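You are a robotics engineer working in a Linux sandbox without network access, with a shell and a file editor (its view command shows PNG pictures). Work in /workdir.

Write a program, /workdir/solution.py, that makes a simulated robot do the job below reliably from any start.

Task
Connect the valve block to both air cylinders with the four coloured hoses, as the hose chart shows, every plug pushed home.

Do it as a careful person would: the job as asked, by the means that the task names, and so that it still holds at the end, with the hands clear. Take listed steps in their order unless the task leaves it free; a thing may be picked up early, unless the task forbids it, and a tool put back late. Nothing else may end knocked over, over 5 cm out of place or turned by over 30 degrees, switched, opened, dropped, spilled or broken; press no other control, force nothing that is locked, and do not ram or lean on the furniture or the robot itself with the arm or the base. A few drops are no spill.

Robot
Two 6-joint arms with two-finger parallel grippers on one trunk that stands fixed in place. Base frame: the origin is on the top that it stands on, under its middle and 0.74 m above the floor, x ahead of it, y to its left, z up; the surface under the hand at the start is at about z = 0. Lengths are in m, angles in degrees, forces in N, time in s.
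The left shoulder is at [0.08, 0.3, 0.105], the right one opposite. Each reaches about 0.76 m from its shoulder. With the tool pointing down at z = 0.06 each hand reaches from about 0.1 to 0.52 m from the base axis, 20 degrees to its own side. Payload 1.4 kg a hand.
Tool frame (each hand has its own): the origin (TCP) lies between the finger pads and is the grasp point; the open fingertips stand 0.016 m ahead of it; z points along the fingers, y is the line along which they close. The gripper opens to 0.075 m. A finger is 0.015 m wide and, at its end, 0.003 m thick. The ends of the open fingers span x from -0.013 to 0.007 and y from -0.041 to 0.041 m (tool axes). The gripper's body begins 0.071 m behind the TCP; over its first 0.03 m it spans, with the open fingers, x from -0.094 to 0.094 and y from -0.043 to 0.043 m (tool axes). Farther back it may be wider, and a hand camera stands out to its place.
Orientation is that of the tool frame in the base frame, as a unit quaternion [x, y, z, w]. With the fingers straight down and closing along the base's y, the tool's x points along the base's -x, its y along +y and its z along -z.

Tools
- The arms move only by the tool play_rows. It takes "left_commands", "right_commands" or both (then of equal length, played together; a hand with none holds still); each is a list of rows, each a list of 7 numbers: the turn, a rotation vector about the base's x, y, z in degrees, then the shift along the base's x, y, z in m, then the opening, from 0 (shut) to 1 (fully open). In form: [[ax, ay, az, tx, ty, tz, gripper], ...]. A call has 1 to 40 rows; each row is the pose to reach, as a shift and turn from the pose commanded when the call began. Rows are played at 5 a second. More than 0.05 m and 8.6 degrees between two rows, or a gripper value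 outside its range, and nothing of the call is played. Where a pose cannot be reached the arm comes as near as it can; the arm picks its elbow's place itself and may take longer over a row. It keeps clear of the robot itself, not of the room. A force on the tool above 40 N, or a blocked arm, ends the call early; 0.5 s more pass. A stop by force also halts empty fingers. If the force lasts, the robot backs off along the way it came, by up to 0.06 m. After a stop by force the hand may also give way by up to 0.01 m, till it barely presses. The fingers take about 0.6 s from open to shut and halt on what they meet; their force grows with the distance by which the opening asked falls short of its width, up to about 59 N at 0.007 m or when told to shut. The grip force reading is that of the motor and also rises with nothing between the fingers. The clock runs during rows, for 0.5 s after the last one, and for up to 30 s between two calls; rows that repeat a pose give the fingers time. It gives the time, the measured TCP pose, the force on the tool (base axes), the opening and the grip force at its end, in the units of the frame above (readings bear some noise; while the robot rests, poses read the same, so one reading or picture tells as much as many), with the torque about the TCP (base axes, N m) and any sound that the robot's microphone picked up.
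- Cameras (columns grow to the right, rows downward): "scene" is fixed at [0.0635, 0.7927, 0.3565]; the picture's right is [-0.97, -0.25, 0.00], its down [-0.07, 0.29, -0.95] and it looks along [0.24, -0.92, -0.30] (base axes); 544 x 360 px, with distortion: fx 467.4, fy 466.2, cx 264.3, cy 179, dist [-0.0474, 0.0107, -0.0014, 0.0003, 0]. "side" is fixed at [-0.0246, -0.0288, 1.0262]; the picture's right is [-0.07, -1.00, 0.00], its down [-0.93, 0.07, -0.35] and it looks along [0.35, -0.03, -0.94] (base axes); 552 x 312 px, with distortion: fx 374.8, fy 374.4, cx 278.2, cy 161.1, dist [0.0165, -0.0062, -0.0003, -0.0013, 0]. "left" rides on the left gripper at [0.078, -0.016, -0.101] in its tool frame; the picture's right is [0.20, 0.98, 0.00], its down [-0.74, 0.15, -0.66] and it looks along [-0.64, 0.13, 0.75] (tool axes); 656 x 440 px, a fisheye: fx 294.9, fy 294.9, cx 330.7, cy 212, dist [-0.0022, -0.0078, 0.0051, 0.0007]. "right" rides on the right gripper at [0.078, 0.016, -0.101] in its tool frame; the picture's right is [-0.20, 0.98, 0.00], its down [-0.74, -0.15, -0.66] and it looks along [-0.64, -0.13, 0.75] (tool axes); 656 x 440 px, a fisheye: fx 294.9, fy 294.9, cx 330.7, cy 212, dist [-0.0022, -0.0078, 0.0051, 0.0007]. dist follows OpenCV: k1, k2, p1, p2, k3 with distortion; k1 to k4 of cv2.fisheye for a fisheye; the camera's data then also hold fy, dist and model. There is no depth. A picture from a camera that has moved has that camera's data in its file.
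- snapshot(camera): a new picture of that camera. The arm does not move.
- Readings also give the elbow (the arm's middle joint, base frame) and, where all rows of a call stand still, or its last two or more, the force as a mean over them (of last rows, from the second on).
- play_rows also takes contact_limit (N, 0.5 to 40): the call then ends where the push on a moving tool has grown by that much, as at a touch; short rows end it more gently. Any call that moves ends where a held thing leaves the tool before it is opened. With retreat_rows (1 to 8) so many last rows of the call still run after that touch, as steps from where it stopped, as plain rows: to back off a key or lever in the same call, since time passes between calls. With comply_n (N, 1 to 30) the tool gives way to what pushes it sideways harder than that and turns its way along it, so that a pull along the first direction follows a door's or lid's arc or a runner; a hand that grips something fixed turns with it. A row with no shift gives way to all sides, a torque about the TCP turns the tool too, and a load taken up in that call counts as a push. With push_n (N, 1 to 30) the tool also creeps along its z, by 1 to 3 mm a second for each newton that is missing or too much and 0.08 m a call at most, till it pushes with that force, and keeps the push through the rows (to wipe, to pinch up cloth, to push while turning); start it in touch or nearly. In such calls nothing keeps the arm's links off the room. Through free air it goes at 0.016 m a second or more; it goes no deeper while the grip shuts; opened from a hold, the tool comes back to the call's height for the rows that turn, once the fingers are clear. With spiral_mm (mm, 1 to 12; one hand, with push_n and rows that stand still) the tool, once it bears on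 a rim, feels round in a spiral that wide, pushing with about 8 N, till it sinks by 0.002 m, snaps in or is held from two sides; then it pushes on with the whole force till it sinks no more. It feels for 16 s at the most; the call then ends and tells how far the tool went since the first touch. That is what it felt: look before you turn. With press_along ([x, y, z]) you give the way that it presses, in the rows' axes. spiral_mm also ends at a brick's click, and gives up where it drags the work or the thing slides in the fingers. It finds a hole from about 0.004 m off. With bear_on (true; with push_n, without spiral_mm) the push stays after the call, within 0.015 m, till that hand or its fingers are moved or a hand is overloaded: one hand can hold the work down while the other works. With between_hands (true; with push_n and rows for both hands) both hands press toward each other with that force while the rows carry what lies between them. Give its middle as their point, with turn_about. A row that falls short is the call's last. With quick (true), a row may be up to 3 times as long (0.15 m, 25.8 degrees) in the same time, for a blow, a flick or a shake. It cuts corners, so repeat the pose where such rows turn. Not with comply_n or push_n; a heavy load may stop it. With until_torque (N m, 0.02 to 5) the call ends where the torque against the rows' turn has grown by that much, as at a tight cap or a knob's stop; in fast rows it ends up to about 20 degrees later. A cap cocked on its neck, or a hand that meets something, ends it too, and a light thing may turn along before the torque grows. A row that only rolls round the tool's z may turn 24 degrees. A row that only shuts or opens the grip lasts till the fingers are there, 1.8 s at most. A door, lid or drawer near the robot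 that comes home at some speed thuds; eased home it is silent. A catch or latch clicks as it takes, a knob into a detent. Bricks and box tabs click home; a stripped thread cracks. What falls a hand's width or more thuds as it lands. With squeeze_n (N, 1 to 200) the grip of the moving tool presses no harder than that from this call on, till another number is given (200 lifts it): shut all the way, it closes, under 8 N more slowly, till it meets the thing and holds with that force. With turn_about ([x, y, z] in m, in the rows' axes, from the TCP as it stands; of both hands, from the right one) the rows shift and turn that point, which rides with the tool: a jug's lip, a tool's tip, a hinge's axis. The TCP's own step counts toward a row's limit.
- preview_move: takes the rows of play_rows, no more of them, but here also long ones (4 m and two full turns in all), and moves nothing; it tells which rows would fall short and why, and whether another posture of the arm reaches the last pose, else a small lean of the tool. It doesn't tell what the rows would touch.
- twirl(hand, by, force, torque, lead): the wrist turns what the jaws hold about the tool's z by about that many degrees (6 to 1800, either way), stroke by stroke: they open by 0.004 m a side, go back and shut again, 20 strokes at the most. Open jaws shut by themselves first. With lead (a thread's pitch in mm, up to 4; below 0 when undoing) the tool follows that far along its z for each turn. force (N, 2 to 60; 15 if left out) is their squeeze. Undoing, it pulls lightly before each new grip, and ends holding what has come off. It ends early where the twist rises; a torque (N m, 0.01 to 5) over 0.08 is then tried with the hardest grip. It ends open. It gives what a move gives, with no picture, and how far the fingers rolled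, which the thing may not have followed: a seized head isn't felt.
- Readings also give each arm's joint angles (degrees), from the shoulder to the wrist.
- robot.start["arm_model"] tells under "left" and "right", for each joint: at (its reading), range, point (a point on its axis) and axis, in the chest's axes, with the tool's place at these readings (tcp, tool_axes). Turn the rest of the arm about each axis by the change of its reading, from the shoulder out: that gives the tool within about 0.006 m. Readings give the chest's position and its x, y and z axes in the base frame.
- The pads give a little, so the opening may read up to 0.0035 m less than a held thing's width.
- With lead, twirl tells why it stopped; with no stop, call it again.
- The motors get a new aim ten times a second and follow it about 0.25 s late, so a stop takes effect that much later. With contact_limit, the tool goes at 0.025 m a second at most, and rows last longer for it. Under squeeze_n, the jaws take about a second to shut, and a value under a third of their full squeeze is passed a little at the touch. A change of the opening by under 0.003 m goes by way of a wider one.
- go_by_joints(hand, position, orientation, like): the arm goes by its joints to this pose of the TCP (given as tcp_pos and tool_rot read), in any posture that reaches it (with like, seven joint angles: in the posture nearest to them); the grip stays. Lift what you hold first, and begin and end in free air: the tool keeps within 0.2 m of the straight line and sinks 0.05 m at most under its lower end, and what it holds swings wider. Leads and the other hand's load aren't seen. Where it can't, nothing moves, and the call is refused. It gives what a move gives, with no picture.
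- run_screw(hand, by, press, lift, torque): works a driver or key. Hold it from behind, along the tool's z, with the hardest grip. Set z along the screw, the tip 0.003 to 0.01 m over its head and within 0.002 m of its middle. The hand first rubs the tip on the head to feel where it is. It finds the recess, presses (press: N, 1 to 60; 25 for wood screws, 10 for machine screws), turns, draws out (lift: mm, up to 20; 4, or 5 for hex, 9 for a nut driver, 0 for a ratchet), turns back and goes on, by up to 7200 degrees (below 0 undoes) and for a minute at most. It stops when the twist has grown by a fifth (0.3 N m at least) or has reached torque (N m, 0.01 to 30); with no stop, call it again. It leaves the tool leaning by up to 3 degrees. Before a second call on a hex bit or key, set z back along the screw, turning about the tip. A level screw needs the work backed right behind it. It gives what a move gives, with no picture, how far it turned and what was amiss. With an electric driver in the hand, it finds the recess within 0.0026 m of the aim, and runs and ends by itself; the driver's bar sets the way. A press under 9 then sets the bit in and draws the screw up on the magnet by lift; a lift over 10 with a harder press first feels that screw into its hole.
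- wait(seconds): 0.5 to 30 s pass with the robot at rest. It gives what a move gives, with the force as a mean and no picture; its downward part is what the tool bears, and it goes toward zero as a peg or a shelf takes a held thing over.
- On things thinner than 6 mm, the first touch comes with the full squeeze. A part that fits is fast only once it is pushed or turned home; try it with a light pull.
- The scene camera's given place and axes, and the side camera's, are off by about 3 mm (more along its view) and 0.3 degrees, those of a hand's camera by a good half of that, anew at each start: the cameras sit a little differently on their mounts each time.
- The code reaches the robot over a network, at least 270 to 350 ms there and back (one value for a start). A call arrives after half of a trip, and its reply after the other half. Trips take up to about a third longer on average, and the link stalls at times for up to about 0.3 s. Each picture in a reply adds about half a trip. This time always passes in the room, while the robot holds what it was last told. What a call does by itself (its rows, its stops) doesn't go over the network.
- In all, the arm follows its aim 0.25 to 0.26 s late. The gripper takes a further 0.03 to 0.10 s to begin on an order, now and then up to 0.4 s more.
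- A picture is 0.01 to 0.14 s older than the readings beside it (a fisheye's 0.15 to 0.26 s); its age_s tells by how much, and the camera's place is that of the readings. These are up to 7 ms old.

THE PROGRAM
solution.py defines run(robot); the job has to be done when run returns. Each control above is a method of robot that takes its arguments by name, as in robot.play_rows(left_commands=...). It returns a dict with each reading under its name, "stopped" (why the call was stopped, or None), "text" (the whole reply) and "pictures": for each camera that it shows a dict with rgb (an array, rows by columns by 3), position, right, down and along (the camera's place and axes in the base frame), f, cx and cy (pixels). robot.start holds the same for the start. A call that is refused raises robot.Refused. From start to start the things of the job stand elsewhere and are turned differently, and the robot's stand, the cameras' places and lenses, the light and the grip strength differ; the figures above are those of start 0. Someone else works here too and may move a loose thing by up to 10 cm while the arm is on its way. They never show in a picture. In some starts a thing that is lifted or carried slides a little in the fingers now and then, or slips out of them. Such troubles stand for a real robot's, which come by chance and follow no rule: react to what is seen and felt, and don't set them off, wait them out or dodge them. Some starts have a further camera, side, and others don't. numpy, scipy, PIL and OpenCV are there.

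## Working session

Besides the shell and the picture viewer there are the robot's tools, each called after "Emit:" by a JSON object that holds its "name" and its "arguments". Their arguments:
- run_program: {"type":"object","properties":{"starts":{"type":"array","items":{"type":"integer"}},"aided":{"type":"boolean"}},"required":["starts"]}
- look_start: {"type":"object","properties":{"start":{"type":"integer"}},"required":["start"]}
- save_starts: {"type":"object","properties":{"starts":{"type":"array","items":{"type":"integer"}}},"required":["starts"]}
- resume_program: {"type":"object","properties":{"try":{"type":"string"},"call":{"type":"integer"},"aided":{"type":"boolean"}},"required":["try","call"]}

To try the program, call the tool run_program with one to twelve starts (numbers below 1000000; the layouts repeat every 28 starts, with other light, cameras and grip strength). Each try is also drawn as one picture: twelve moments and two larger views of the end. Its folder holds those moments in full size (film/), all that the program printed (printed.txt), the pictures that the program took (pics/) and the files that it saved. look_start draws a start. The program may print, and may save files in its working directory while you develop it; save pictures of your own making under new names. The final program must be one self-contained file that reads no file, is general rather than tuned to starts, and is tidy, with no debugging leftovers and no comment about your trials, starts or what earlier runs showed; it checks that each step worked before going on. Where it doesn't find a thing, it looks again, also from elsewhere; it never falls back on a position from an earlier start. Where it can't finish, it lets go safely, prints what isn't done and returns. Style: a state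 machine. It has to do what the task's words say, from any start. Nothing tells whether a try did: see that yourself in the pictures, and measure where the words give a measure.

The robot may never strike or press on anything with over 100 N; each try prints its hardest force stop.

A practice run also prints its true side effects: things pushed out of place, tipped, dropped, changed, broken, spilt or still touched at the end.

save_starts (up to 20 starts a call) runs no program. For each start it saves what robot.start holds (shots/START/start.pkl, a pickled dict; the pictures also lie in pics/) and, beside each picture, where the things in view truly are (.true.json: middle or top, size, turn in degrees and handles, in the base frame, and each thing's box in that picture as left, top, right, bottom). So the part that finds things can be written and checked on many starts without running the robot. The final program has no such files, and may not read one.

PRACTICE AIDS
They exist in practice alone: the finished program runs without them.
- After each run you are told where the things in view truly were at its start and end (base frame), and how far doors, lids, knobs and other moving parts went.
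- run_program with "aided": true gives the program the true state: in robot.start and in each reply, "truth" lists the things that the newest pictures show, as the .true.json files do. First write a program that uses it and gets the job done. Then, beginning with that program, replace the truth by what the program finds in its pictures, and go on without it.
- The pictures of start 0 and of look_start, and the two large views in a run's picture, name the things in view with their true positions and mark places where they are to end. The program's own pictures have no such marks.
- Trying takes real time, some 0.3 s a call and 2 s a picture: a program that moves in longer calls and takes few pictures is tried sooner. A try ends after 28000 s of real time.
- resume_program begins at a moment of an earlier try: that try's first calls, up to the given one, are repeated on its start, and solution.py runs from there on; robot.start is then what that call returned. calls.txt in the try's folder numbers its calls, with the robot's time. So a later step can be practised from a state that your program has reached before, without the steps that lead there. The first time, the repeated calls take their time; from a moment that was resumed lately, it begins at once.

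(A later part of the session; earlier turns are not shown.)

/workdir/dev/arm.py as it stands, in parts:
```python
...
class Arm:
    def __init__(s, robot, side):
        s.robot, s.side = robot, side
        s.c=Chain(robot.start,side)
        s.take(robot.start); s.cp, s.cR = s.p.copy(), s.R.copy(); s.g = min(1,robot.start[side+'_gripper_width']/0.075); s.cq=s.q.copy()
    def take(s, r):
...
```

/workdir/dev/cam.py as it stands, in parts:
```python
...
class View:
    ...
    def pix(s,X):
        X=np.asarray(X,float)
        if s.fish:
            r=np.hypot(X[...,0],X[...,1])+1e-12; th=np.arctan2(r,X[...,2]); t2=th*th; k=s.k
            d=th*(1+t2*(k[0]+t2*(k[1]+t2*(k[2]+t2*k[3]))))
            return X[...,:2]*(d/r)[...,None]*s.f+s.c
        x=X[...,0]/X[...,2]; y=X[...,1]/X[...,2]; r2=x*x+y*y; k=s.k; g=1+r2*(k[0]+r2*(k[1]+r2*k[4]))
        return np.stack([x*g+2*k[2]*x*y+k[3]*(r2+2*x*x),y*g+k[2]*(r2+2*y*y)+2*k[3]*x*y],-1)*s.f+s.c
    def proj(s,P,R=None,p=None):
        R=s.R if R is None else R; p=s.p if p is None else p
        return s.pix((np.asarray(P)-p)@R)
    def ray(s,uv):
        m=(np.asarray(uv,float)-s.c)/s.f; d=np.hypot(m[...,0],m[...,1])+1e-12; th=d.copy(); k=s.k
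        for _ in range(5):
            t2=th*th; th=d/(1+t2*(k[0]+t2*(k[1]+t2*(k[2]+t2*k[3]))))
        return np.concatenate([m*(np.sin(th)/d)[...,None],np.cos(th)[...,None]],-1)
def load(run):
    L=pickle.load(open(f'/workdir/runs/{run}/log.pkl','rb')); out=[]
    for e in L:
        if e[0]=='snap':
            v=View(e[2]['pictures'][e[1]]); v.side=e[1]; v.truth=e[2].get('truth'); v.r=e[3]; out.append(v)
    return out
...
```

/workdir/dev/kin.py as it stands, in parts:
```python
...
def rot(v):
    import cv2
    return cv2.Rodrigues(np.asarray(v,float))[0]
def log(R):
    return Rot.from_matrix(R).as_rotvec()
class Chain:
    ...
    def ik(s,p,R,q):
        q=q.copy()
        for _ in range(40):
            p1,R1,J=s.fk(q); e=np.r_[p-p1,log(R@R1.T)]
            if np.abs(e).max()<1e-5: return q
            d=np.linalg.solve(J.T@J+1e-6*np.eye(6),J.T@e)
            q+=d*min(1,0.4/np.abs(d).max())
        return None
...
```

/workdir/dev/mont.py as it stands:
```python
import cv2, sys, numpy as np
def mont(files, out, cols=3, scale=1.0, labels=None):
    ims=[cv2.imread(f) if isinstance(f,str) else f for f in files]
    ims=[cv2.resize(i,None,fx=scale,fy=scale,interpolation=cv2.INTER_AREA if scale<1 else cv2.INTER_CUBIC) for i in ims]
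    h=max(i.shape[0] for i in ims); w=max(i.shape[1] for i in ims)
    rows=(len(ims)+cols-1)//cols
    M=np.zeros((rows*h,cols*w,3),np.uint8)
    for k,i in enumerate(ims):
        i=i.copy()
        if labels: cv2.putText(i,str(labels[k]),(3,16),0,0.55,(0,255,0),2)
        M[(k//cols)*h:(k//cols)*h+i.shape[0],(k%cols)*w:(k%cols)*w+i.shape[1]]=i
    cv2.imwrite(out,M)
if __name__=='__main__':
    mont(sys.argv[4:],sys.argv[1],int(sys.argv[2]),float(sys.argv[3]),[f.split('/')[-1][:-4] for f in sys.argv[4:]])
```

View /workdir/dev/z.png

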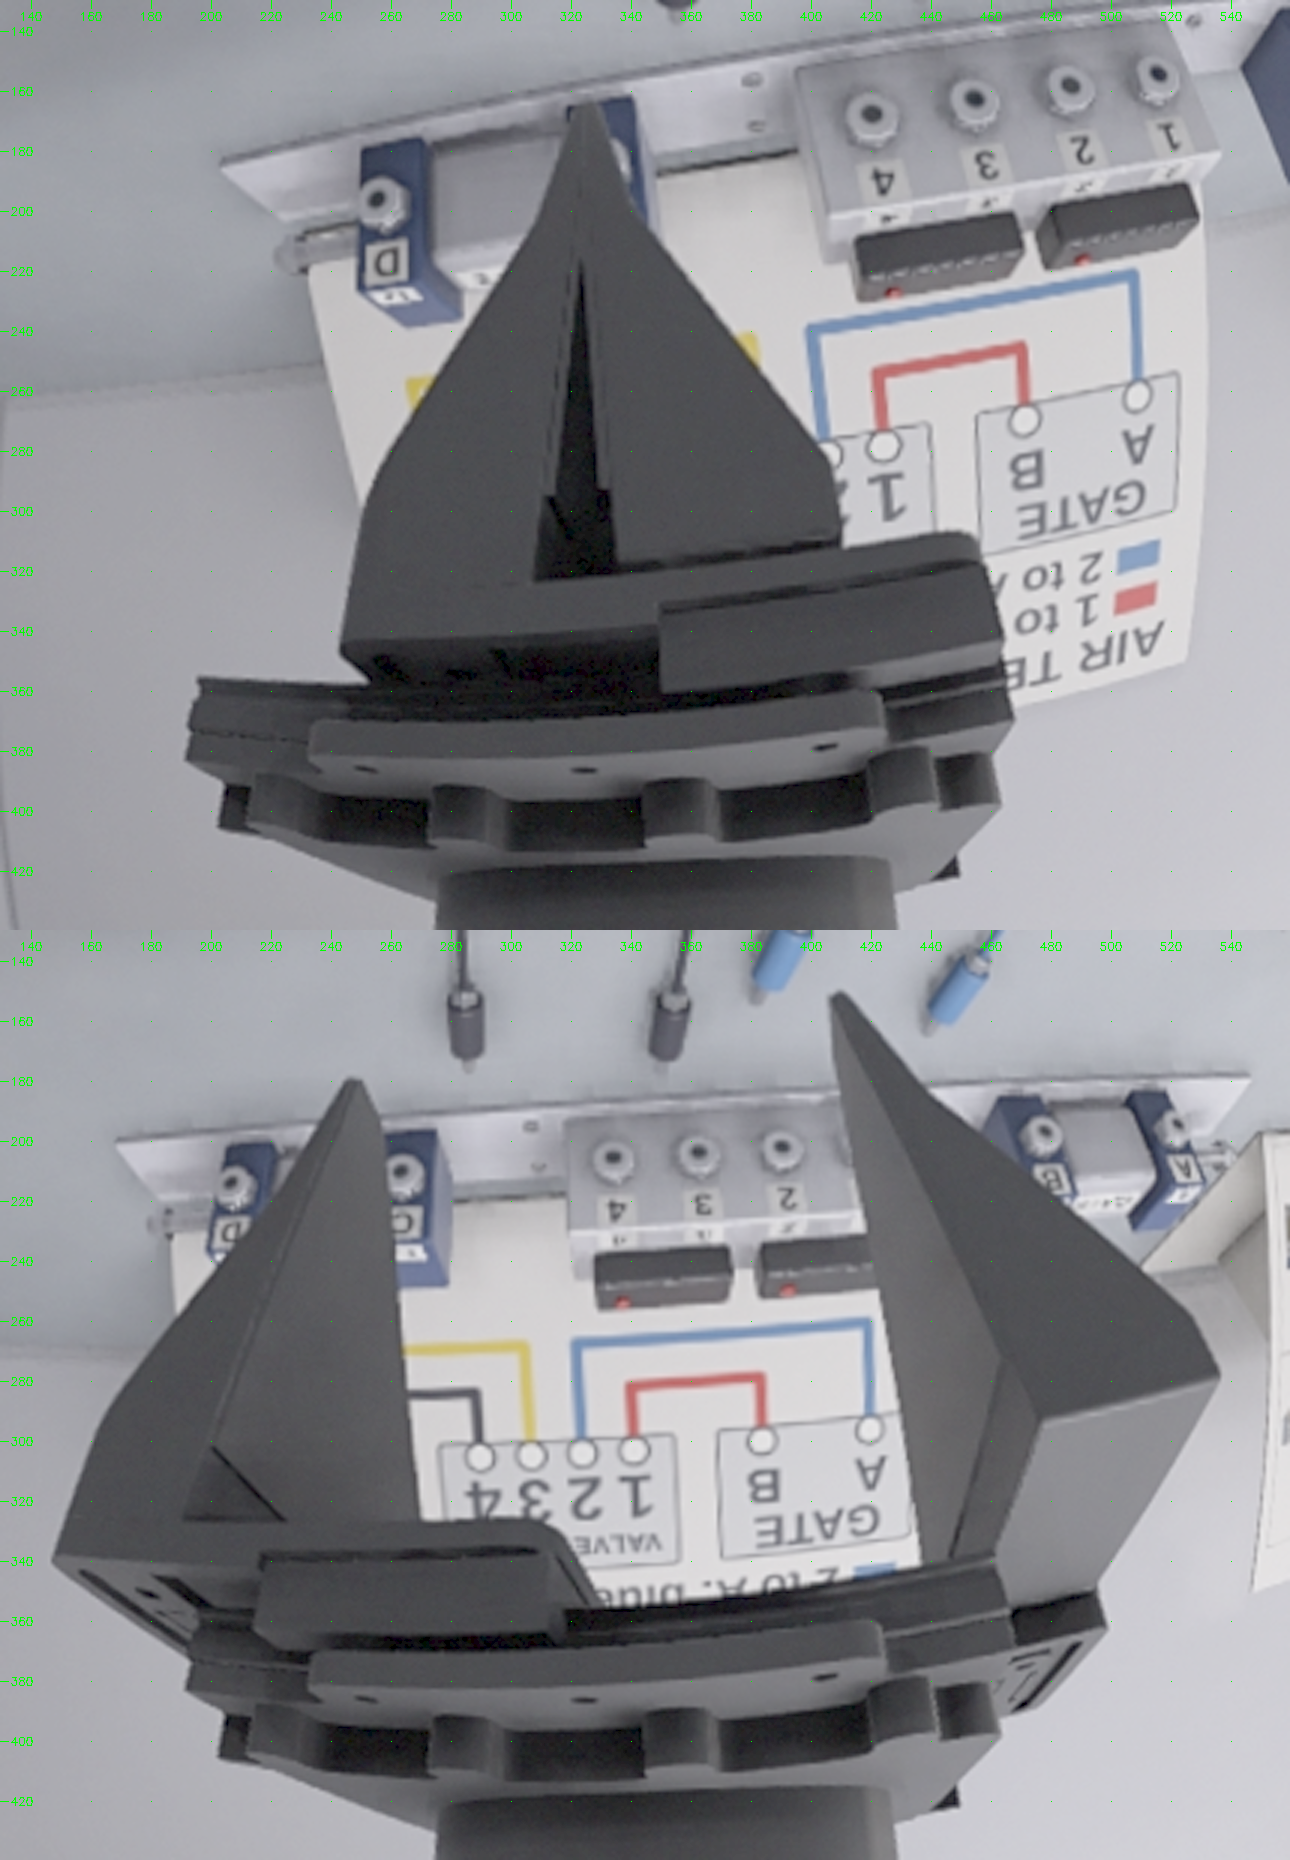

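```bash
cd /workdir/dev; cat > fing.py <<'E'
from cam import *
from scipy.spatial.transform import Rotation as Rot
np.set_printoptions(suppress=True,linewidth=200)
V=load('004_start0'); v=V[2]
Rt=Rot.from_quat(v.r['right_tool_rot']).as_matrix(); Rc=Rt.T@v.R; pc=Rt.T@(v.p-v.r['right_tcp_pos'])
print(Rc.round(3),pc)
c=lambda X,Y:(130+(X+.5)/3-.5,130+(Y+.5)/3-.5)
o=lambda X,Y:c(X,Y-930)
def tri(u0,u1,s):
    A=np.zeros((3,3)); b=np.zeros(3)
    for u,p in ((u0,pc),(u1,pc-[0,s*0.0373,0])):
        d=Rc@v.ray(u); M=np.eye(3)-np.outer(d,d); A+=M; b+=M@p
    return (np.linalg.solve(A,b)*1000).round(1)
print('+tip',tri(c(592,102),o(840,991),1),'+neck',tri(c(632,208),o(937,1113),1),'+sh',tri(c(830,462),o(1190,1315),1),'+base',tri(c(843,540),o(1221,1376),1),'+inner',tri(c(617,562),o(1041,1420),1))
print('-tip',tri(c(580,102),o(350,1079),-1),'-sh',tri(c(372,483),o(108,1412),-1),'-base',tri(c(341,650),o(52,1559),-1),'-in',tri(c(535,582),o(184,1520),-1),'rack',tri(c(975,535),o(545,1525),-1),tri(c(660,605),o(260,1553),-1))
def pl(u,y):
    d=Rc@v.ray(u); return ((pc+d*(y-pc[1])/d[1])*1000).round(1)
for X,Y in [(830,997),(835,1055),(860,1200),(890,1400),(920,1565)]: print(pl(o(X,Y),0.0373))
for X,Y in [(358,1081),(380,1130),(400,1300),(420,1520)]: print(pl(o(X,Y),-0.0373))
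E
python3 fing.py
```

```text
[[-0.202 -0.74  -0.642]
 [ 0.979 -0.151 -0.134]
 [ 0.002 -0.656  0.755]] [ 0.07734584  0.01628095 -0.10117589]
+tip [10.2  0.5 11.2] +neck [ 11.    6.1 -18.8] +sh [  9.5  23.2 -55.6] +base [  9.8  23.  -63.7] +inner [ 10.7   3.7 -63.9]
-tip [10.4 -1.2 10.9] -sh [  7.  -23.4 -49.6] -base [  8.9 -22.2 -70.6] -in [ 10.2  -3.7 -65.2] rack [  9.5  34.4 -66.1] [ 11.2   7.3 -69.1]
[ 5.8 37.3 17.3]
[-4.4 37.3 16.2]
[-20.7  37.3  -1. ]
[-40.1  37.3 -26.2]
[-45.5  37.3 -52.3]
[  9.6 -37.3  10.6]
[ -0.5 -37.3  10.7]
[-19.8 -37.3  -9.4]
[-39.8 -37.3 -38.7]
```

```bash
cd /workdir/dev; cat > trk.py <<'E'
import numpy as np, cv2
from cam import *
from scipy.spatial.transform import Rotation as Rot
PORT_Y=dict(A=.230,B=.146,**{'1':.054,'2':.018,'3':-.018,'4':-.054},C=-.146,D=-.230)
DIM=dict(face=9.,back=59.,base=8.,top=68.,cap=12.,portz=37.,hole=3.5,yb=146.,ya=230.,pitch=36.,sx0=28.,sx1=55.,sy0=5.,sy1=65.,stop=86.,lab=8.,labz=58.,labh=8.)
def build(D,step=4.):
    D={k:v/1000 for k,v in D.items()}
    S=[]; boxes=[]
    def box(lo,hi,n):
        lo,hi=np.array(lo),np.array(hi); boxes.append((lo,hi)); E=np.eye(3)
        for a in range(3):
            b,c=(a+1)%3,(a+2)%3
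            for sb in (-1,1):
                for sc in (-1,1):
                    for t in (np.arange(n[a])+1)/(n[a]+1):
                        P=np.zeros(3); P[a]=lo[a]+t*(hi[a]-lo[a]); P[b]=hi[b] if sb>0 else lo[b]; P[c]=hi[c] if sc>0 else lo[c]
                        S.append((P,E[a],sb*E[b]+sc*E[c],sb*E[b],sc*E[c],0))
    F=np.array([-1.,0,0]); Y=np.array([0,1.,0]); Z=np.array([0,0,1.])
    for s in (-1,1):
        for y in (D['yb'],D['ya']):
            box([D['face'],s*y-D['cap'],D['base']],[D['back'],s*y+D['cap'],D['top']],(8,5,10))
            for a,b,ha,hb in ((Y,Z,D['lab'],D['labh']),(Z,Y,D['labh'],D['lab'])):
                for k in (-1,1):
                    for t in (-.6,-.2,.2,.6):
                        S.append((np.array([D['face'],s*y,D['labz']])+a*k*ha+b*t*hb,b,-a*k,F,0*F,1))
        y0,y1=sorted((s*D['sy0'],s*D['sy1']))
        box([D['sx0'],y0,D['top']],[D['sx1'],y1,D['stop']],(4,12,4))
        for y in (D['yb'],D['ya'],D['pitch']/2,D['pitch']*1.5):
            for a in np.arange(12)*np.pi/6:
                r=Y*np.cos(a)+Z*np.sin(a)
                S.append((np.array([0,s*y,D['portz']])+r*D['hole'],np.cross(F,r),r,F,0*F,2))
        boxes.append((np.array([D['face']+.005,min(s*D['yb'],s*D['ya']),.013]),np.array([D['back']-.005,max(s*D['yb'],s*D['ya']),.061])))
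        for y in (D['yb'],D['ya']):
            boxes.append((np.array([0.001,s*y-.009,D['portz']-.009]),np.array([D['face'],s*y+.009,D['portz']+.009])))
    boxes.append((np.array([D['face'],-.074,D['base']]),np.array([D['back'],.074,D['top']])))
    M=dict(zip(('P','T','out','n1','n2','kind'),[np.array(a) for a in zip(*S)]))
    M['lo']=np.array([b[0] for b in boxes])+.0006; M['hi']=np.array([b[1] for b in boxes])-.0006
    return M
def hidden(M,P,eye):
    d=eye-P; d=np.where(np.abs(d)<1e-9,1e-9,d)[:,None]
    a=(M['lo']-P[:,None])/d; b=(M['hi']-P[:,None])/d
    t0=np.minimum(a,b).max(2); t1=np.maximum(a,b).min(2)
    return ((t1>t0)&(t1>0)).any(1)
FINGER=np.array([[.008,0,.017],[.008,.003,.017],[-.006,0,.017],[-.006,.003,.017],[.008,.006,-.018],[-.019,0,-.001],[-.038,0,-.026],[.008,.023,-.05],[.008,.024,-.072],[-.046,0,-.052],[.008,0,-.072],[-.046,0,-.072]])
def prepare(v,side,Rt,pt,width,margin=5):
    v.Rc=Rt.T@v.R; v.pc=Rt.T@(v.p-pt)
    h,w=v.rgb.shape[:2]; m=np.zeros((h,w),np.uint8)
    for s in (-1,1):
        u=v.proj((FINGER+[0,width/2,0])*[1,s,1],v.Rc,v.pc)
        cv2.fillConvexPoly(m,cv2.convexHull(u.round().astype(np.int32)),1)
    B=np.array([[x,y,z] for x in (-.04,.012) for y in np.linspace(-.044,.044,5) for z in (-.064,-.11)])
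    cv2.fillConvexPoly(m,cv2.convexHull(v.proj(B,v.Rc,v.pc).round().astype(np.int32)),1)
    yy,xx=np.mgrid[:h,:w]; m[np.hypot(xx-v.c[0],yy-v.c[1])>w/2-3]=1
    m[[0,-1]]=1; m[:,[0,-1]]=1
    v.free=cv2.dilate(m,cv2.getStructuringElement(cv2.MORPH_ELLIPSE,(2*margin+1,)*2))==0
    g=v.rgb.astype(np.float32)@np.float32([.45,.45,.1])
    v.lum=g
    v.grad={}
    for s in (0.7,2.0):
        b=cv2.GaussianBlur(g,(0,0),s); n=cv2.GaussianBlur(g,(0,0),3+s)+12
        v.grad[s]=np.dstack([cv2.Sobel(b,-1,1,0)/8/n,cv2.Sobel(b,-1,0,1)/8/n])
def look(img,u):
    u=np.asarray(u,np.float32); sh=u.shape[:-1]; n=int(np.prod(sh)); W=1024
    m=np.zeros(((n+W-1)//W*W,2),np.float32); m[:n]=u.reshape(-1,2)
    o=cv2.remap(img,m.reshape(-1,W,2),None,cv2.INTER_LINEAR)
    return o.reshape((-1,)+img.shape[2:])[:n].reshape(sh+img.shape[2:])
def isfree(v,u):
    h,w=v.free.shape
    return v.free[np.clip(u[...,1].round().astype(int),0,h-1),np.clip(u[...,0].round().astype(int),0,w-1)]
def samples(v,M,R,p,mask=True):
    e=p-M['P']; e/=np.linalg.norm(e,axis=1)[:,None]
    f1=(e*M['n1']).sum(1); f2=(e*M['n2']).sum(1)
    ok=np.where(M['kind']==0,(f1*f2<0)&(np.abs(f1)>.03)&(np.abs(f2)>.03),f1>.25)
    i=np.flatnonzero(ok); i=i[~hidden(M,M['P'][i],p)]
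    u=v.proj(M['P'][i],R,p)
    if mask:
        k=isfree(v,u); i=i[k]; u=u[k]
    t=v.proj(M['P'][i]+1e-4*M['T'][i],R,p)-u; n=np.stack([t[:,1],-t[:,0]],1); n/=np.linalg.norm(n,axis=1)[:,None]+1e-12
    o=v.proj(M['P'][i]+1e-4*M['out'][i],R,p)-u
    n*=np.sign((n*o).sum(1))[:,None]
    return i,u,n
def jac(v,P,R,p):
    X=(P-p)@R; u=v.pix(X); G=np.stack([(v.pix(X+1e-5*e)-u)/1e-5 for e in np.eye(3)],-1)
    Gw=G@R.T
    return np.concatenate([np.cross(Gw,(P-p)[:,None,:]),-Gw],-1)
def edges(v,u,n,reach,sig=0.7,floor=0.035):
    s=np.arange(-reach,reach+.01,.5)
    g=(look(v.grad[sig],u[:,None]+s[None,:,None]*n[:,None])*n[:,None]).sum(-1)
    peak=(g[:,1:-1]>=g[:,:-2])&(g[:,1:-1]>g[:,2:])&(g[:,1:-1]>floor)
    sc=peak*np.minimum(g[:,1:-1],.2)*np.exp(-.5*(s[1:-1]/reach*1.2)**2)
    k=sc.argmax(1)+1; r=np.arange(len(u))
    a,b,c=g[r,k-1],g[r,k],g[r,k+1]
    off=s[k]+.25*(a-c)/np.minimum(a-2*b+c,-1e-9)
    found=sc.max(1)>0
    return np.where(found,off,0),found*np.clip(b/.1,0,1)
def refine(v,M,R,p,sr=.05,sp=.01,prior=None,reaches=(8,5,3,2,2)):
    R0,p0=prior or (R,p); Wp=np.diag([sr**-2]*3+[sp**-2]*3)
    for reach in reaches:
        i,u,n=samples(v,M,R,p)
        if len(i)<20: return R,p,0,0,None
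        off,w0=edges(v,u,n,reach)
        J=np.einsum('nk,nkj->nj',n,jac(v,M['P'][i],R,p)); d=np.zeros(6); e0=np.r_[log(R@R0.T),p-p0]
        for it in range(6):
            c=max(.7,reach*.5*.75**it); w=w0/(1+((off-J@d)/c)**2)**2/.7**2
            H=(J*w[:,None]).T@J+Wp; d=np.linalg.solve(H,(J*w[:,None]).T@off-Wp@e0)
        R=rot(d[:3])@R; p=p+d[3:]
    r=off-J@d; good=(w0>0)&(np.abs(r)<1)
    return R,p,good.sum(),good.mean(),dict(i=i,u=u,n=n,off=off,r=r,w=w,good=good,H=H)
def search(v,M,R,p,span=7.,step=.6,top=3):
    i,u,n=samples(v,M,R,p,False)
    h,w=v.free.shape; k=(np.abs(u-v.c)<[w/2+20,h/2+20]).all(1); i,u,n=i[k][::2],u[k][::2],n[k][::2]
    if len(i)<10: return []
    J=jac(v,M['P'][i],R,p)[:,:,:3]@R
    a=np.radians(np.arange(-span,span+.01,step)); b=np.radians(np.arange(-span*.75,span*.75+.01,step*2))
    G=np.stack(np.meshgrid(a,a,b,indexing='ij'),-1).reshape(-1,3)
    U=u+np.einsum('nkj,gj->gnk',J,G)
    g=look(v.grad[2.0]*v.free[...,None],U)
    sc=np.clip((g*n).sum(-1),-.03,.08).sum(1)
    out=[]
    for _ in range(top):
        k=sc.argmax(); out.append(R@rot(G[k])); sc[np.linalg.norm((G-G[k])*[1,1,.4],axis=1)<np.radians(2.5*step)]=-9
    return out
def locate(v,M,R,p,span=7.,sr=.06,sp=.008):
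    c=[refine(v,M,Q,p,sr,sp,(R,p)) for Q in search(v,M,R,p,span)]
    return max(c,key=lambda r:r[2]*r[3]) if c else (R,p,0,0,None)
def draw(v,M,R,p,s=2,info=None):
    im=v.rgb[...,::-1].copy(); im[~v.free]=im[~v.free]//2+np.uint8([40,0,40])
    im=cv2.resize(im,None,fx=s,fy=s,interpolation=cv2.INTER_CUBIC)
    i,u,n=samples(v,M,R,p); off,w=edges(v,u,n,2)
    for a,o,ww in zip(u,off,w):
        cv2.circle(im,tuple((((a+.5)*s-.5)*16).round().astype(int)),16,(0,255,0) if ww>0 and abs(o)<1 else (0,0,255),-1,cv2.LINE_AA,4)
    return im
def ready(v):
    prepare(v,v.side,Rot.from_quat(v.r[v.side+'_tool_rot']).as_matrix(),np.array(v.r[v.side+'_tcp_pos']),v.r[v.side+'_gripper_width'])
E
cat > t1.py <<'E'
from trk import *
from mont import mont
import time
np.set_printoptions(suppress=True,linewidth=200)
V=load('004_start0'); M=build(DIM); O=np.array([0.4575,-0.0912,0]); o=[]; out=[]
for k,v in enumerate(V):
    ready(v); t=time.time()
    R,p,n,fr,info=locate(v,M,v.R,v.p-O); out.append((R,p))
    print(k,v.side,n,round(fr,2),np.degrees(log(R@v.R.T)).round(1),((p+O-v.p)*1000).round(1),round(time.time()-t,2))
    o.append(draw(v,M,R,p)[100:700])
pickle.dump(out,open('poses.pkl','wb'))
mont([o[k] for k in (2,9,20)],'z.png',1)
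E
python3 t1.py
```

```text
0 right 246 0.79 [-1.  -3.9 -1.3] [-15.1   2.2 -10.4] 0.24
1 left 238 0.79 [-0.2 -4.6 -3.5] [-25.   13.9  -0.4] 0.22
2 right 180 0.8 [-0.7 -4.2 -1.3] [-13.9   5.3 -11. ] 0.21
3 right 179 0.86 [ 0.1 -4.5  0.5] [ -8.1  -5.7 -14.6] 0.2
4 right 161 0.78 [-0.9 -1.3 -0.5] [-1.8  3.2  2.9] 0.19
5 right 147 0.77 [-0.9 -2.7 -0.7] [-0.5  2.2 -4.8] 0.15
6 right 116 0.74 [-0.9 -2.9 -1. ] [ 0.4  3.8 -4. ] 0.12
7 right 112 0.81 [-0.9 -3.2 -1.6] [ 1.5  3.5 -4.4] 0.13
8 right 177 0.75 [-0.7 -2.4 -1.1] [ 2.2  2.5 -2.7] 0.15
9 right 163 0.73 [-0.5 -2.  -1.1] [ 3.   2.5 -1.5] 0.12
10 right 167 0.61 [-1.2 -2.8 -0.8] [-1.4  4.6 -3.3] 0.16
11 right 130 0.84 [-0.8 -2.4 -0.8] [-1.6  3.1 -3. ] 0.16
12 right 143 0.93 [-0.3 -3.1  0. ] [ 0.8  0.2 -2.9] 0.15
13 right 86 0.86 [-1.4 -1.1 -1.9] [-7.3  3.8  3.1] 0.13
14 right 247 0.8 [-0.8 -3.9 -1. ] [-14.6  -0.2 -11.6] 0.14
15 left 168 0.67 [-0.9 -1.4 -2.7] [-23.2  -2.6   3.1] 0.13
16 left 112 0.93 [-1.   0.7 -3.2] [-6.2 -0.8  3.3] 0.13
17 left 226 0.74 [-1.4 -1.9 -3.2] [-15.3   2.7  -2.5] 0.14
18 left 121 0.62 [-1.9 -4.5 -4.7] [ -6.5   6.1 -13.4] 0.11
19 left 145 0.76 [-1.5 -2.7 -4.1] [-2.9  9.7 -6.7] 0.13
20 left 193 0.68 [-1.  -2.2 -4.6] [-1.  10.  -5.9] 0.14
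21 left 165 0.61 [-0.2 -0.  -4. ] [-2.3  7.5 -1.5] 0.14
22 left 197 0.72 [-1.1 -3.3 -3.6] [-9.8  7.  -4.5] 0.13
23 left 110 0.75 [-1.  -0.2 -3.5] [-7.3  5.1 -3.5] 0.11
24 left 78 0.8 [-1.1 -3.  -4.3] [-3.3 12.1 -1.6] 0.13
25 left 205 0.68 [-1.  -1.9 -3.7] [-18.    4.1  -3.7] 0.14
```

View /workdir/dev/z.png

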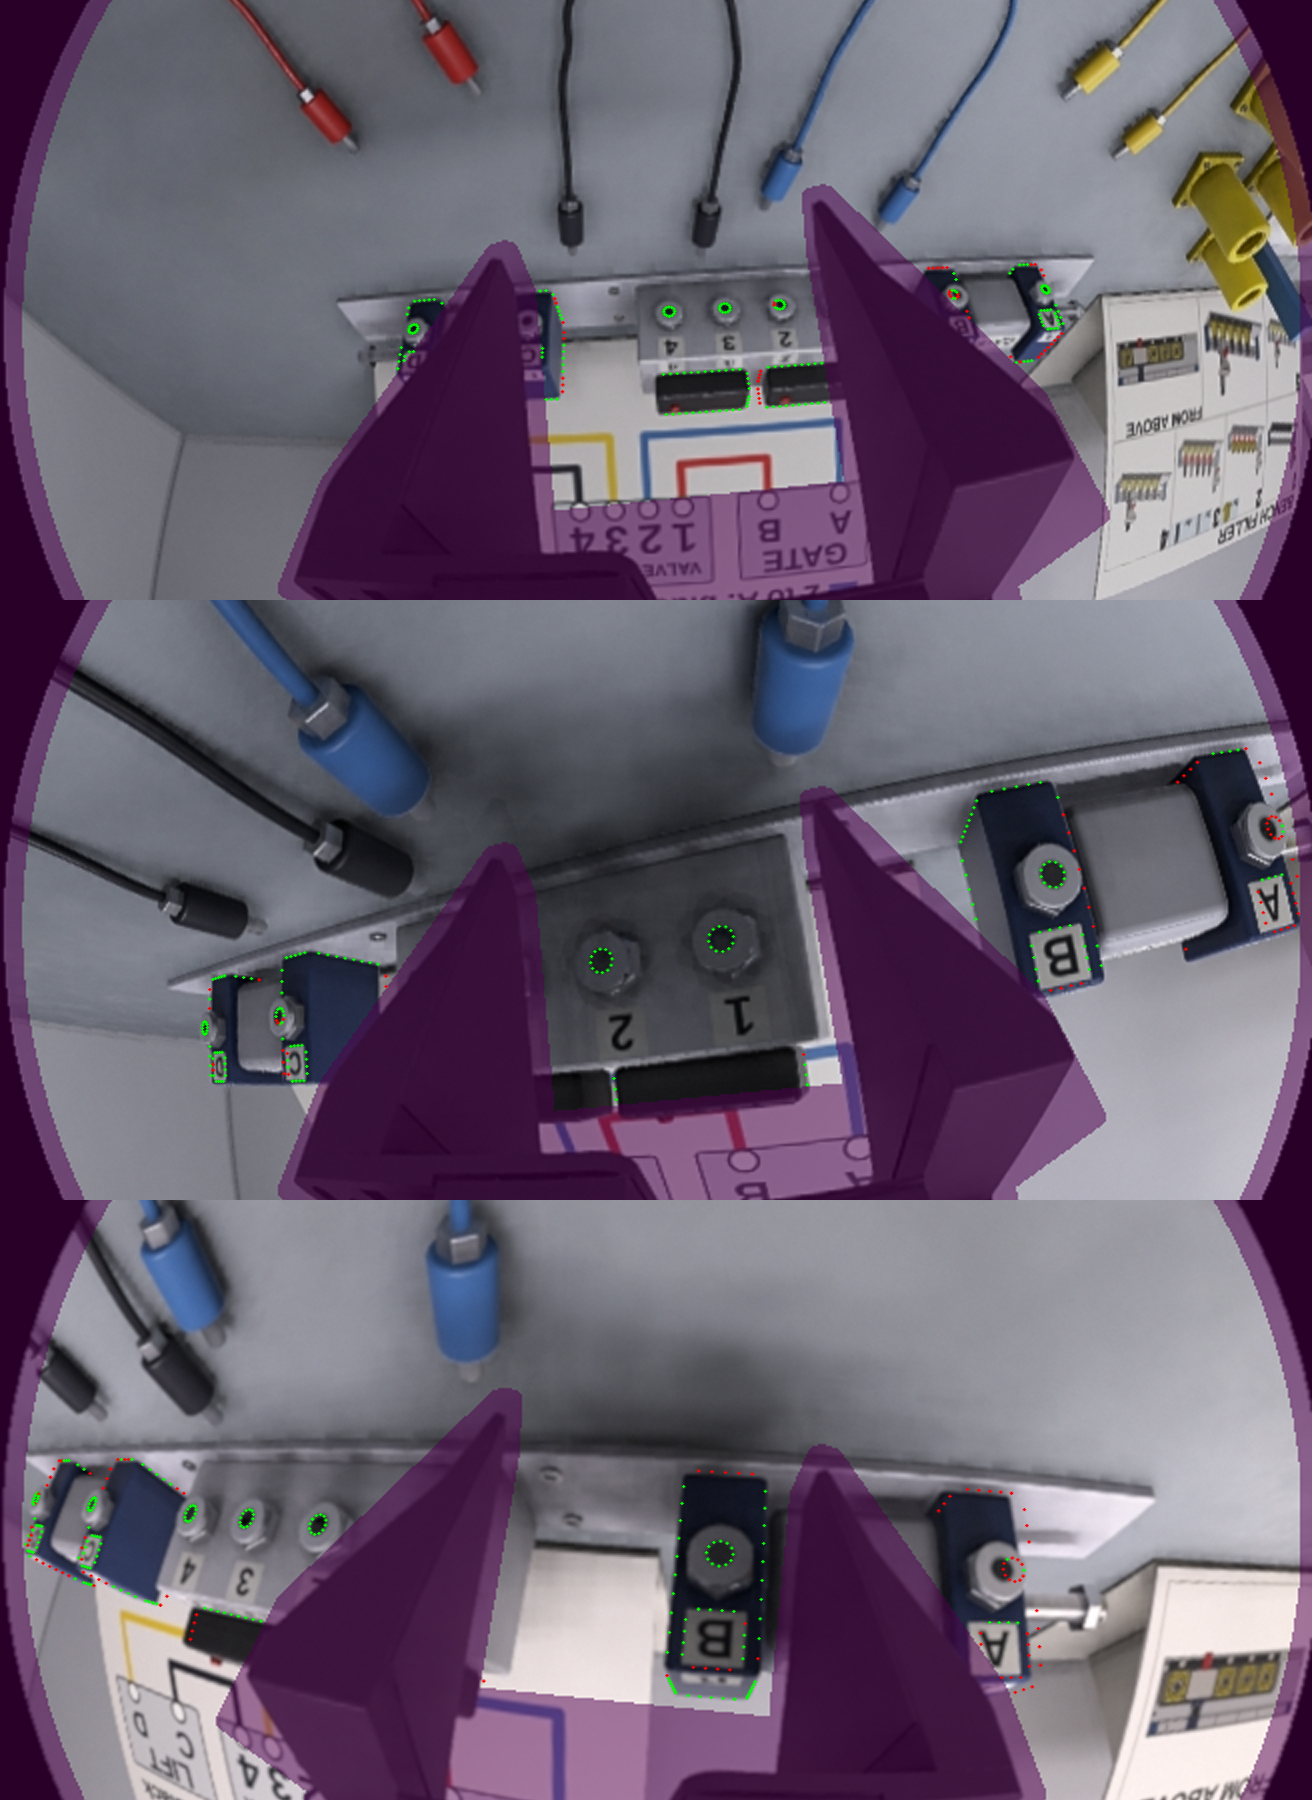

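```bash
cd /workdir/dev; cat > t2.py <<'E'
from trk import *
from mont import mont
np.set_printoptions(suppress=True,linewidth=200)
V=load('004_start0'); poses=pickle.load(open('poses.pkl','rb')); O=np.array([0.4575,-0.0912,0])
for v in V: ready(v)
D=dict(DIM); D['ya']=226; keys=[k for k in D if k not in('pitch','portz')]
for it,reach in enumerate((6,6,5,4,4,3,3,2,2,2,2,2)):
    M=build(D); dP=np.stack([(build({**D,k:D[k]+1})['P']-M['P']) for k in keys],-1)
    H=np.eye(len(keys))*0.01; b=np.zeros(len(keys)); keep=[]; st=[]
    for v,(R,p) in zip(V,poses):
        i,u,n=samples(v,M,R,p); off,w=edges(v,u,n,reach)
        J=np.einsum('nk,nkj->nj',n,jac(v,M['P'][i],R,p)); K=np.einsum('nj,njk->nk',-J[:,3:],dP[i])
        w=w/(1+(off/(reach*.4))**2)**2
        A=(J*w[:,None]).T@J+np.diag([100]*3+[1e4]*3); B=(J*w[:,None]).T@K; c=(J*w[:,None]).T@off
        H+=(K*w[:,None]).T@K-B.T@np.linalg.solve(A,B); b+=(K*w[:,None]).T@off-B.T@np.linalg.solve(A,c); keep.append((A,B,c)); st.append((np.mean((w>0)&(abs(off)<1)),np.median(abs(off[w>0]))))
    d=np.linalg.solve(H,b)
    for k,x in zip(keys,d): D[k]+=x
    for j,(A,B,c) in enumerate(keep):
        e=np.linalg.solve(A,c-B@d); poses[j]=(rot(e[:3])@poses[j][0],poses[j][1]+e[3:])
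    print(np.mean(st,0).round(3))
print({k:round(float(x),2) for k,x in D.items()}); print(np.array(st).T.round(2))
pickle.dump(poses,open('poses2.pkl','wb')); M=build(D)
for v,(R,p) in zip(V,poses): print(v.side,np.degrees(log(R@v.R.T)).round(1),((p+O-v.p)*1000).round(1))
mont([draw(V[k],M,*poses[k])[160:620] for k in (9,20,22)],'z.png',1)
E
python3 t2.py
```

```text
[0.699 0.487]
[0.883 0.292]
[0.92  0.234]
[0.925 0.232]
[0.928 0.225]
[0.928 0.223]
[0.928 0.219]
[0.928 0.212]
[0.926 0.205]
[0.924 0.202]
[0.923 0.203]
[0.922 0.202]
{'face': 9.68, 'back': 53.91, 'base': 7.64, 'top': 66.42, 'cap': 12.23, 'portz': 37.0, 'hole': 3.44, 'yb': 144.91, 'ya': 224.98, 'pitch': 36.0, 'sx0': 28.53, 'sx1': 51.79, 'sy0': 6.77, 'sy1': 66.09, 'stop': 83.3, 'lab': 8.33, 'labz': 57.06, 'labh': 7.71}
[[0.95 0.89 0.95 0.96 0.98 0.93 0.9  0.96 0.87 0.95 0.93 0.96 0.94 0.95 0.94 0.88 0.98 0.94 0.93 0.83 0.88 0.83 0.9  0.93 0.91 0.9 ]
 [0.15 0.26 0.13 0.14 0.12 0.2  0.27 0.16 0.23 0.22 0.22 0.26 0.17 0.2  0.16 0.28 0.18 0.22 0.18 0.22 0.25 0.19 0.19 0.21 0.2  0.24]]
right [-0.6 -0.1 -0.7] [5.5 1.6 4.1]
left [-0.9 -2.7 -4.3] [-3.   7.1 -1.1]
right [-0.5 -0.9 -1. ] [5.1 2.8 2.5]
right [-0.4 -1.4 -0.7] [ 5.5  2.  -0.1]
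right [-0.9 -0.7 -0.5] [4.9 3.2 1.7]
right [-1.  -0.5 -0.7] [4.2 3.  1.3]
right [-0.8  0.3 -0.7] [5.1 3.  3.4]
right [-0.6 -0.1 -0.9] [5.5 1.5 2.4]
right [-0.6 -0.7 -0.9] [5.3 1.5 0.7]
right [-0.4 -0.7 -1. ] [5.3 1.5 1.5]
right [-0.9 -0.6 -0.6] [4.9 3.4 0.5]
right [-0.9 -0.3 -1.1] [1.5 4.6 2.3]
right [-0.5 -1.4 -0.5] [ 6.3 -0.1 -0.4]
right [-1.1  0.6 -1. ] [1.8 4.1 6.1]
right [-0.6  0.1 -0.7] [5.6 1.6 3.7]
left [-1.7  0.1 -3.9] [-3.3  1.9  2.2]
left [-0.9  2.2 -3.3] [ 2.1 -2.1  9.5]
left [-2.   0.4 -4.1] [-1.8  5.1  2.1]
left [-1.9 -0.1 -4.2] [-1.9  6.2  0.9]
left [-1.5  0.3 -4.3] [2.4 8.7 0.8]
left [-1.   0.1 -4.4] [ 1.4  8.1 -0.5]
left [-0.4  0.9 -4.4] [ 1.7  8.1 -0. ]
left [-1.7  0.1 -4.2] [ 1.2  6.6 -0.6]
left [-1.   2.6 -3.5] [-3.2  4.6  4. ]
left [-0.9 -1.7 -3.5] [ 2.   2.2 -0.3]
left [-1.4  0.3 -4. ] [-3.3  3.4  2.9]
```

View /workdir/dev/z.png

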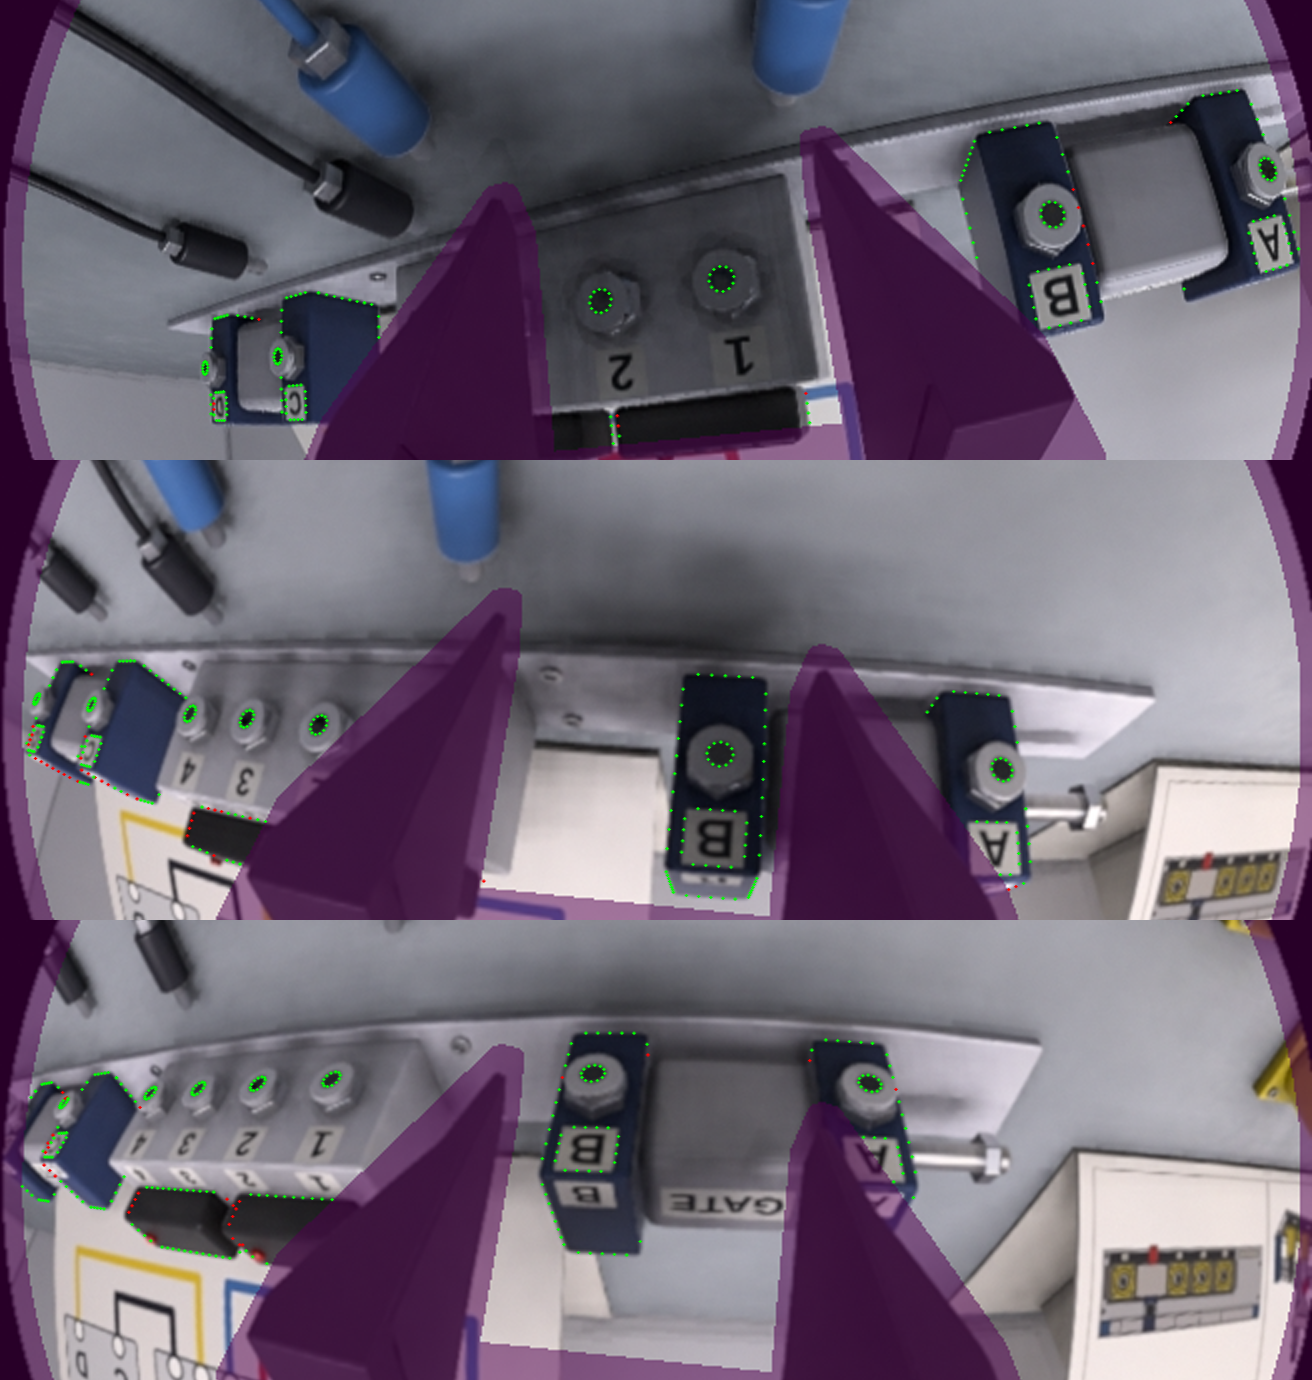

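```bash
cd /workdir/dev; sed -i "s/^DIM=.*/DIM=dict(face=9.7,back=54.,base=7.6,top=66.4,cap=12.2,portz=37.,hole=3.45,yb=145.,ya=225.,pitch=36.,sx0=28.5,sx1=51.8,sy0=6.6,sy1=66.,stop=83.3,lab=8.3,labz=57.05,labh=7.7)/" trk.py; cat > t3.py <<'E'
from trk import *
from kin import *
from scipy.optimize import least_squares
np.set_printoptions(suppress=True,linewidth=220)
V=load('004_start0'); poses=pickle.load(open('poses2.pkl','rb'))
L=pickle.load(open('../runs/004_start0/log.pkl','rb'))
mv=[L[k-1] for k,e in enumerate(L) if e[0]=='snap']
st=pickle.load(open('../shots/0/start.pkl','rb')); C={s:Chain(st,s) for s in('left','right')}
for v in V: ready(v)
def errs(x):
    Q=rot([0,0,x[2]]); O=np.array([x[0],x[1],x[3]]); E=[]
    for v,(R,p) in zip(V,poses):
        c=C[v.side]; q=np.radians(v.r[v.side+'_joint angles'])[c.idx]
        Rt=Q@R@v.Rc.T; pt=Q@p+O-Rt@v.pc
        E.append(np.degrees(c.ik(pt,Rt,q)-q))
    return np.array(E)
side=np.array([v.side=='left' for v in V])
def res(x):
    E=errs(x); return np.r_[((E[side]-E[side].mean(0))*[3,3,3,1,1,1]).ravel(),((E[~side]-E[~side].mean(0))*[3,3,3,1,1,1]).ravel()]
x=least_squares(res,[0.4575,-0.0912,0,0],x_scale=.01).x; print(x)
E=errs(x)
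for s in ('right','left'):
  for v,e,m in zip(V,E,mv):
    if v.side==s:
        q=np.array(v.r[s+'_joint angles'])[C[s].idx]
        print(s[0],e.round(2),'q',q.round(0),'lag',(q-np.degrees(m[2])).round(1),'dq',np.degrees(m[3]).round(0))
E
python3 t3.py
```

```text
[ 0.45656545 -0.09750036 -0.026957   -0.00135876]
r [ 0.03 -0.12 -0.61  0.75  1.25  1.98] q [  0. -19. 110.  70.  90.  -0.] lag [ 0.1  0.6 -0.4  0.5 -0.4 -0.2] dq [ -1. -45.  36. -12.   1.  -1.]
r [ 0.03  0.28 -0.79  0.28  1.47  2.31] q [ 38. -10. 103.  73.  96.  27.] lag [-0.3 -0.3  0.7 -0.6 -0.6 -0.3] dq [38. 10. -8.  5.  7. 28.]
r [-0.34  0.41 -0.62  0.14  1.6   1.75] q [ 52.   6.  98.  69. 103.  61.] lag [-0.5 -0.7  0.5  0.5 -0.5 -0.6] dq [15. 16. -5. -5.  6. 35.]
r [-0.14  0.58 -1.06  0.77  1.46  1.9 ] q [35. 14. 94. 65. 96. 35.] lag [ 0.3 -0.4  0.4  0.8  0.7  0.3] dq [-18.   7.  -4.  -5.  -8. -27.]
r [-0.07 -0.33  0.15  0.01  1.63  1.75] q [ 18.  12. 106.  49.  95.  17.] lag [ 0.4  0.8 -0.4  0.8  0.6  0.4] dq [-18.  -3.  13. -16.  -1. -18.]
r [-0.29  0.3  -0.85  1.39  1.31  1.73] q [ 17.  16. 106.  40.  98.  25.] lag [ 0.3 -0.6  0.5  0.7 -0.6 -0.3] dq [-1.  6. -1. -9.  4.  8.]
r [-0.63  0.19 -0.53  0.89  1.13  1.57] q [ 24.  23.  97.  43. 100.  33.] lag [-0.2 -0.9  0.8 -0.6 -0.7 -0.4] dq [ 8.  7. -9.  4.  2.  8.]
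r [-0.64  0.12 -0.25  0.22  1.34  1.44] q [ 35.  30.  86.  49. 103.  43.] lag [-0.3 -0.8  0.7 -0.6 -0.7 -0.4] dq [ 11.   7. -11.   6.   3.  10.]
r [-0.67  0.32 -0.61  0.77  1.4   1.43] q [ 42.  27.  96.  35. 116.  46.] lag [-0.2  0.6 -0.   0.1 -0.6 -0. ] dq [  7.  -5.  11. -15.  13.   3.]
r [-0.35  0.35 -0.71  0.47  1.3   1.54] q [28. 32. 71. 69. 97. 38.] lag [ 0.4 -0.7  0.6 -0.6  0.7  0.6] dq [-14.   6. -26.  35. -21.  -9.]
r [ 0.08 -0.03 -0.19  0.35  1.88  2.09] q [ 28.  16. 108.  33.  87.  -7.] lag [ 0.2  1.1 -0.9  0.8  0.5  0.1] dq [ -1. -18.  39. -38.  -9. -44.]
r [-0.84  0.33 -0.43  0.21  1.35  1.45] q [ 47.  39.  70.  71. 114.  92.] lag [-0.2 -0.8  0.4 -0.4 -0.7 -0.3] dq [ 20.  25. -39.  40.  28.  99.]
r [ 0.28 -0.79  0.1   0.69  1.83  2.43] q [  0.  -1. 122.  41.  75. -37.] lag [ 0.2  0.9 -0.6  0.6  0.6  0.1] dq [ -47.  -42.   53.  -31.  -41. -130.]
r [ 0.03 -0.36 -0.29  0.53  1.3   1.94] q [ -8. -18. 110.  68.  86.  -8.] lag [ 0.1  0.7  0.8 -0.9 -0.9 -0.6] dq [ -8. -16. -12.  29.  13.  29.]
l [-0.13  0.27 -0.28 -2.19 -3.23 -5.21] q [ -7. -18. 109.  69.  88.  -7.] lag [ 1.   0.5 -0.3  0.2  1.   1.1] dq [ -9. -44.  33. -10.  -2.  -9.]
l [ 0.22  0.24 -0.18 -1.54 -2.57 -4.62] q [ 39. -10. 103.  74.  97.  28.] lag [ 0.7 -0.7  0.9 -0.5 -0.5  0.2] dq [47.  9. -8.  5. 10. 35.]
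l [-0.18  2.25 -3.5   1.32 -3.37 -4.44] q [ 53.   5. 100.  64.  98.  32.] lag [ 0.1 -0.8  0.6  1.  -0.4 -0.2] dq [ 14.  15.  -3. -11.   1.   4.]
l [ 0.03  0.69 -0.61 -1.38 -2.8  -5.15] q [35. 13. 94. 64. 96. 34.] lag [ 0.2 -0.9  0.8 -0.3  0.7 -0.3] dq [-18.   9.  -6.   2.  -2.   3.]
l [ 0.03  0.66 -0.62 -1.44 -3.03 -5.12] q [28. 21. 93. 53. 97. 28.] lag [ 0.2 -0.8  0.7  0.7 -0.3  0.4] dq [ -7.   8.  -1. -12.   1.  -8.]
l [-0.42  1.3  -1.61 -0.61 -3.35 -5.44] q [29. 26. 93. 43. 97. 18.] lag [-0.1 -0.9  0.6  0.8  0.2  0.5] dq [  1.   5.  -0. -10.  -1.  -9.]
l [-0.17  0.81 -0.53 -1.47 -3.2  -5.47] q [ 37.  29.  88.  40. 100.  24.] lag [-0.2 -0.6  0.1  0.9 -0.6 -0.5] dq [ 8.  3. -4. -3.  5.  7.]
l [-0.34  0.76 -0.58 -1.25 -3.63 -5.43] q [ 46.  35.  81.  39. 106.  31.] lag [-0.1 -0.8  0.6  0.3 -0.6 -0.4] dq [ 9.  5. -8. -0.  6.  7.]
l [ 0.18  1.22 -1.42 -0.92 -2.74 -4.93] q [30. 35. 68. 64. 96. 20.] lag [ 0.   1.   0.7 -0.8  0.5  0.5] dq [-15.  -1. -13.  25. -12. -12.]
l [-0.36  1.36 -1.67 -0.28 -3.35 -5.21] q [ 43.  34.  79.  57. 112.  66.] lag [-0.1  0.2 -0.4  0.7 -0.8 -0.3] dq [13. -0. 12. -8. 18. 47.]
l [ 0.53  0.36 -0.55 -1.12 -1.94 -4.22] q [ 24.  13. 108.  36.  82. -19.] lag [ 0.2  0.9 -0.6  0.8  0.7  0.5] dq [-20. -21.  29. -21. -32. -86.]
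l [-0.14  0.49 -0.39 -1.54 -2.91 -5.19] q [ 36.  -7. 102.  70. 101.  34.] lag [-0.1  0.3  0.7 -0.6 -0.8 -0.6] dq [ 13. -20.  -8.  35.  21.  54.]
```

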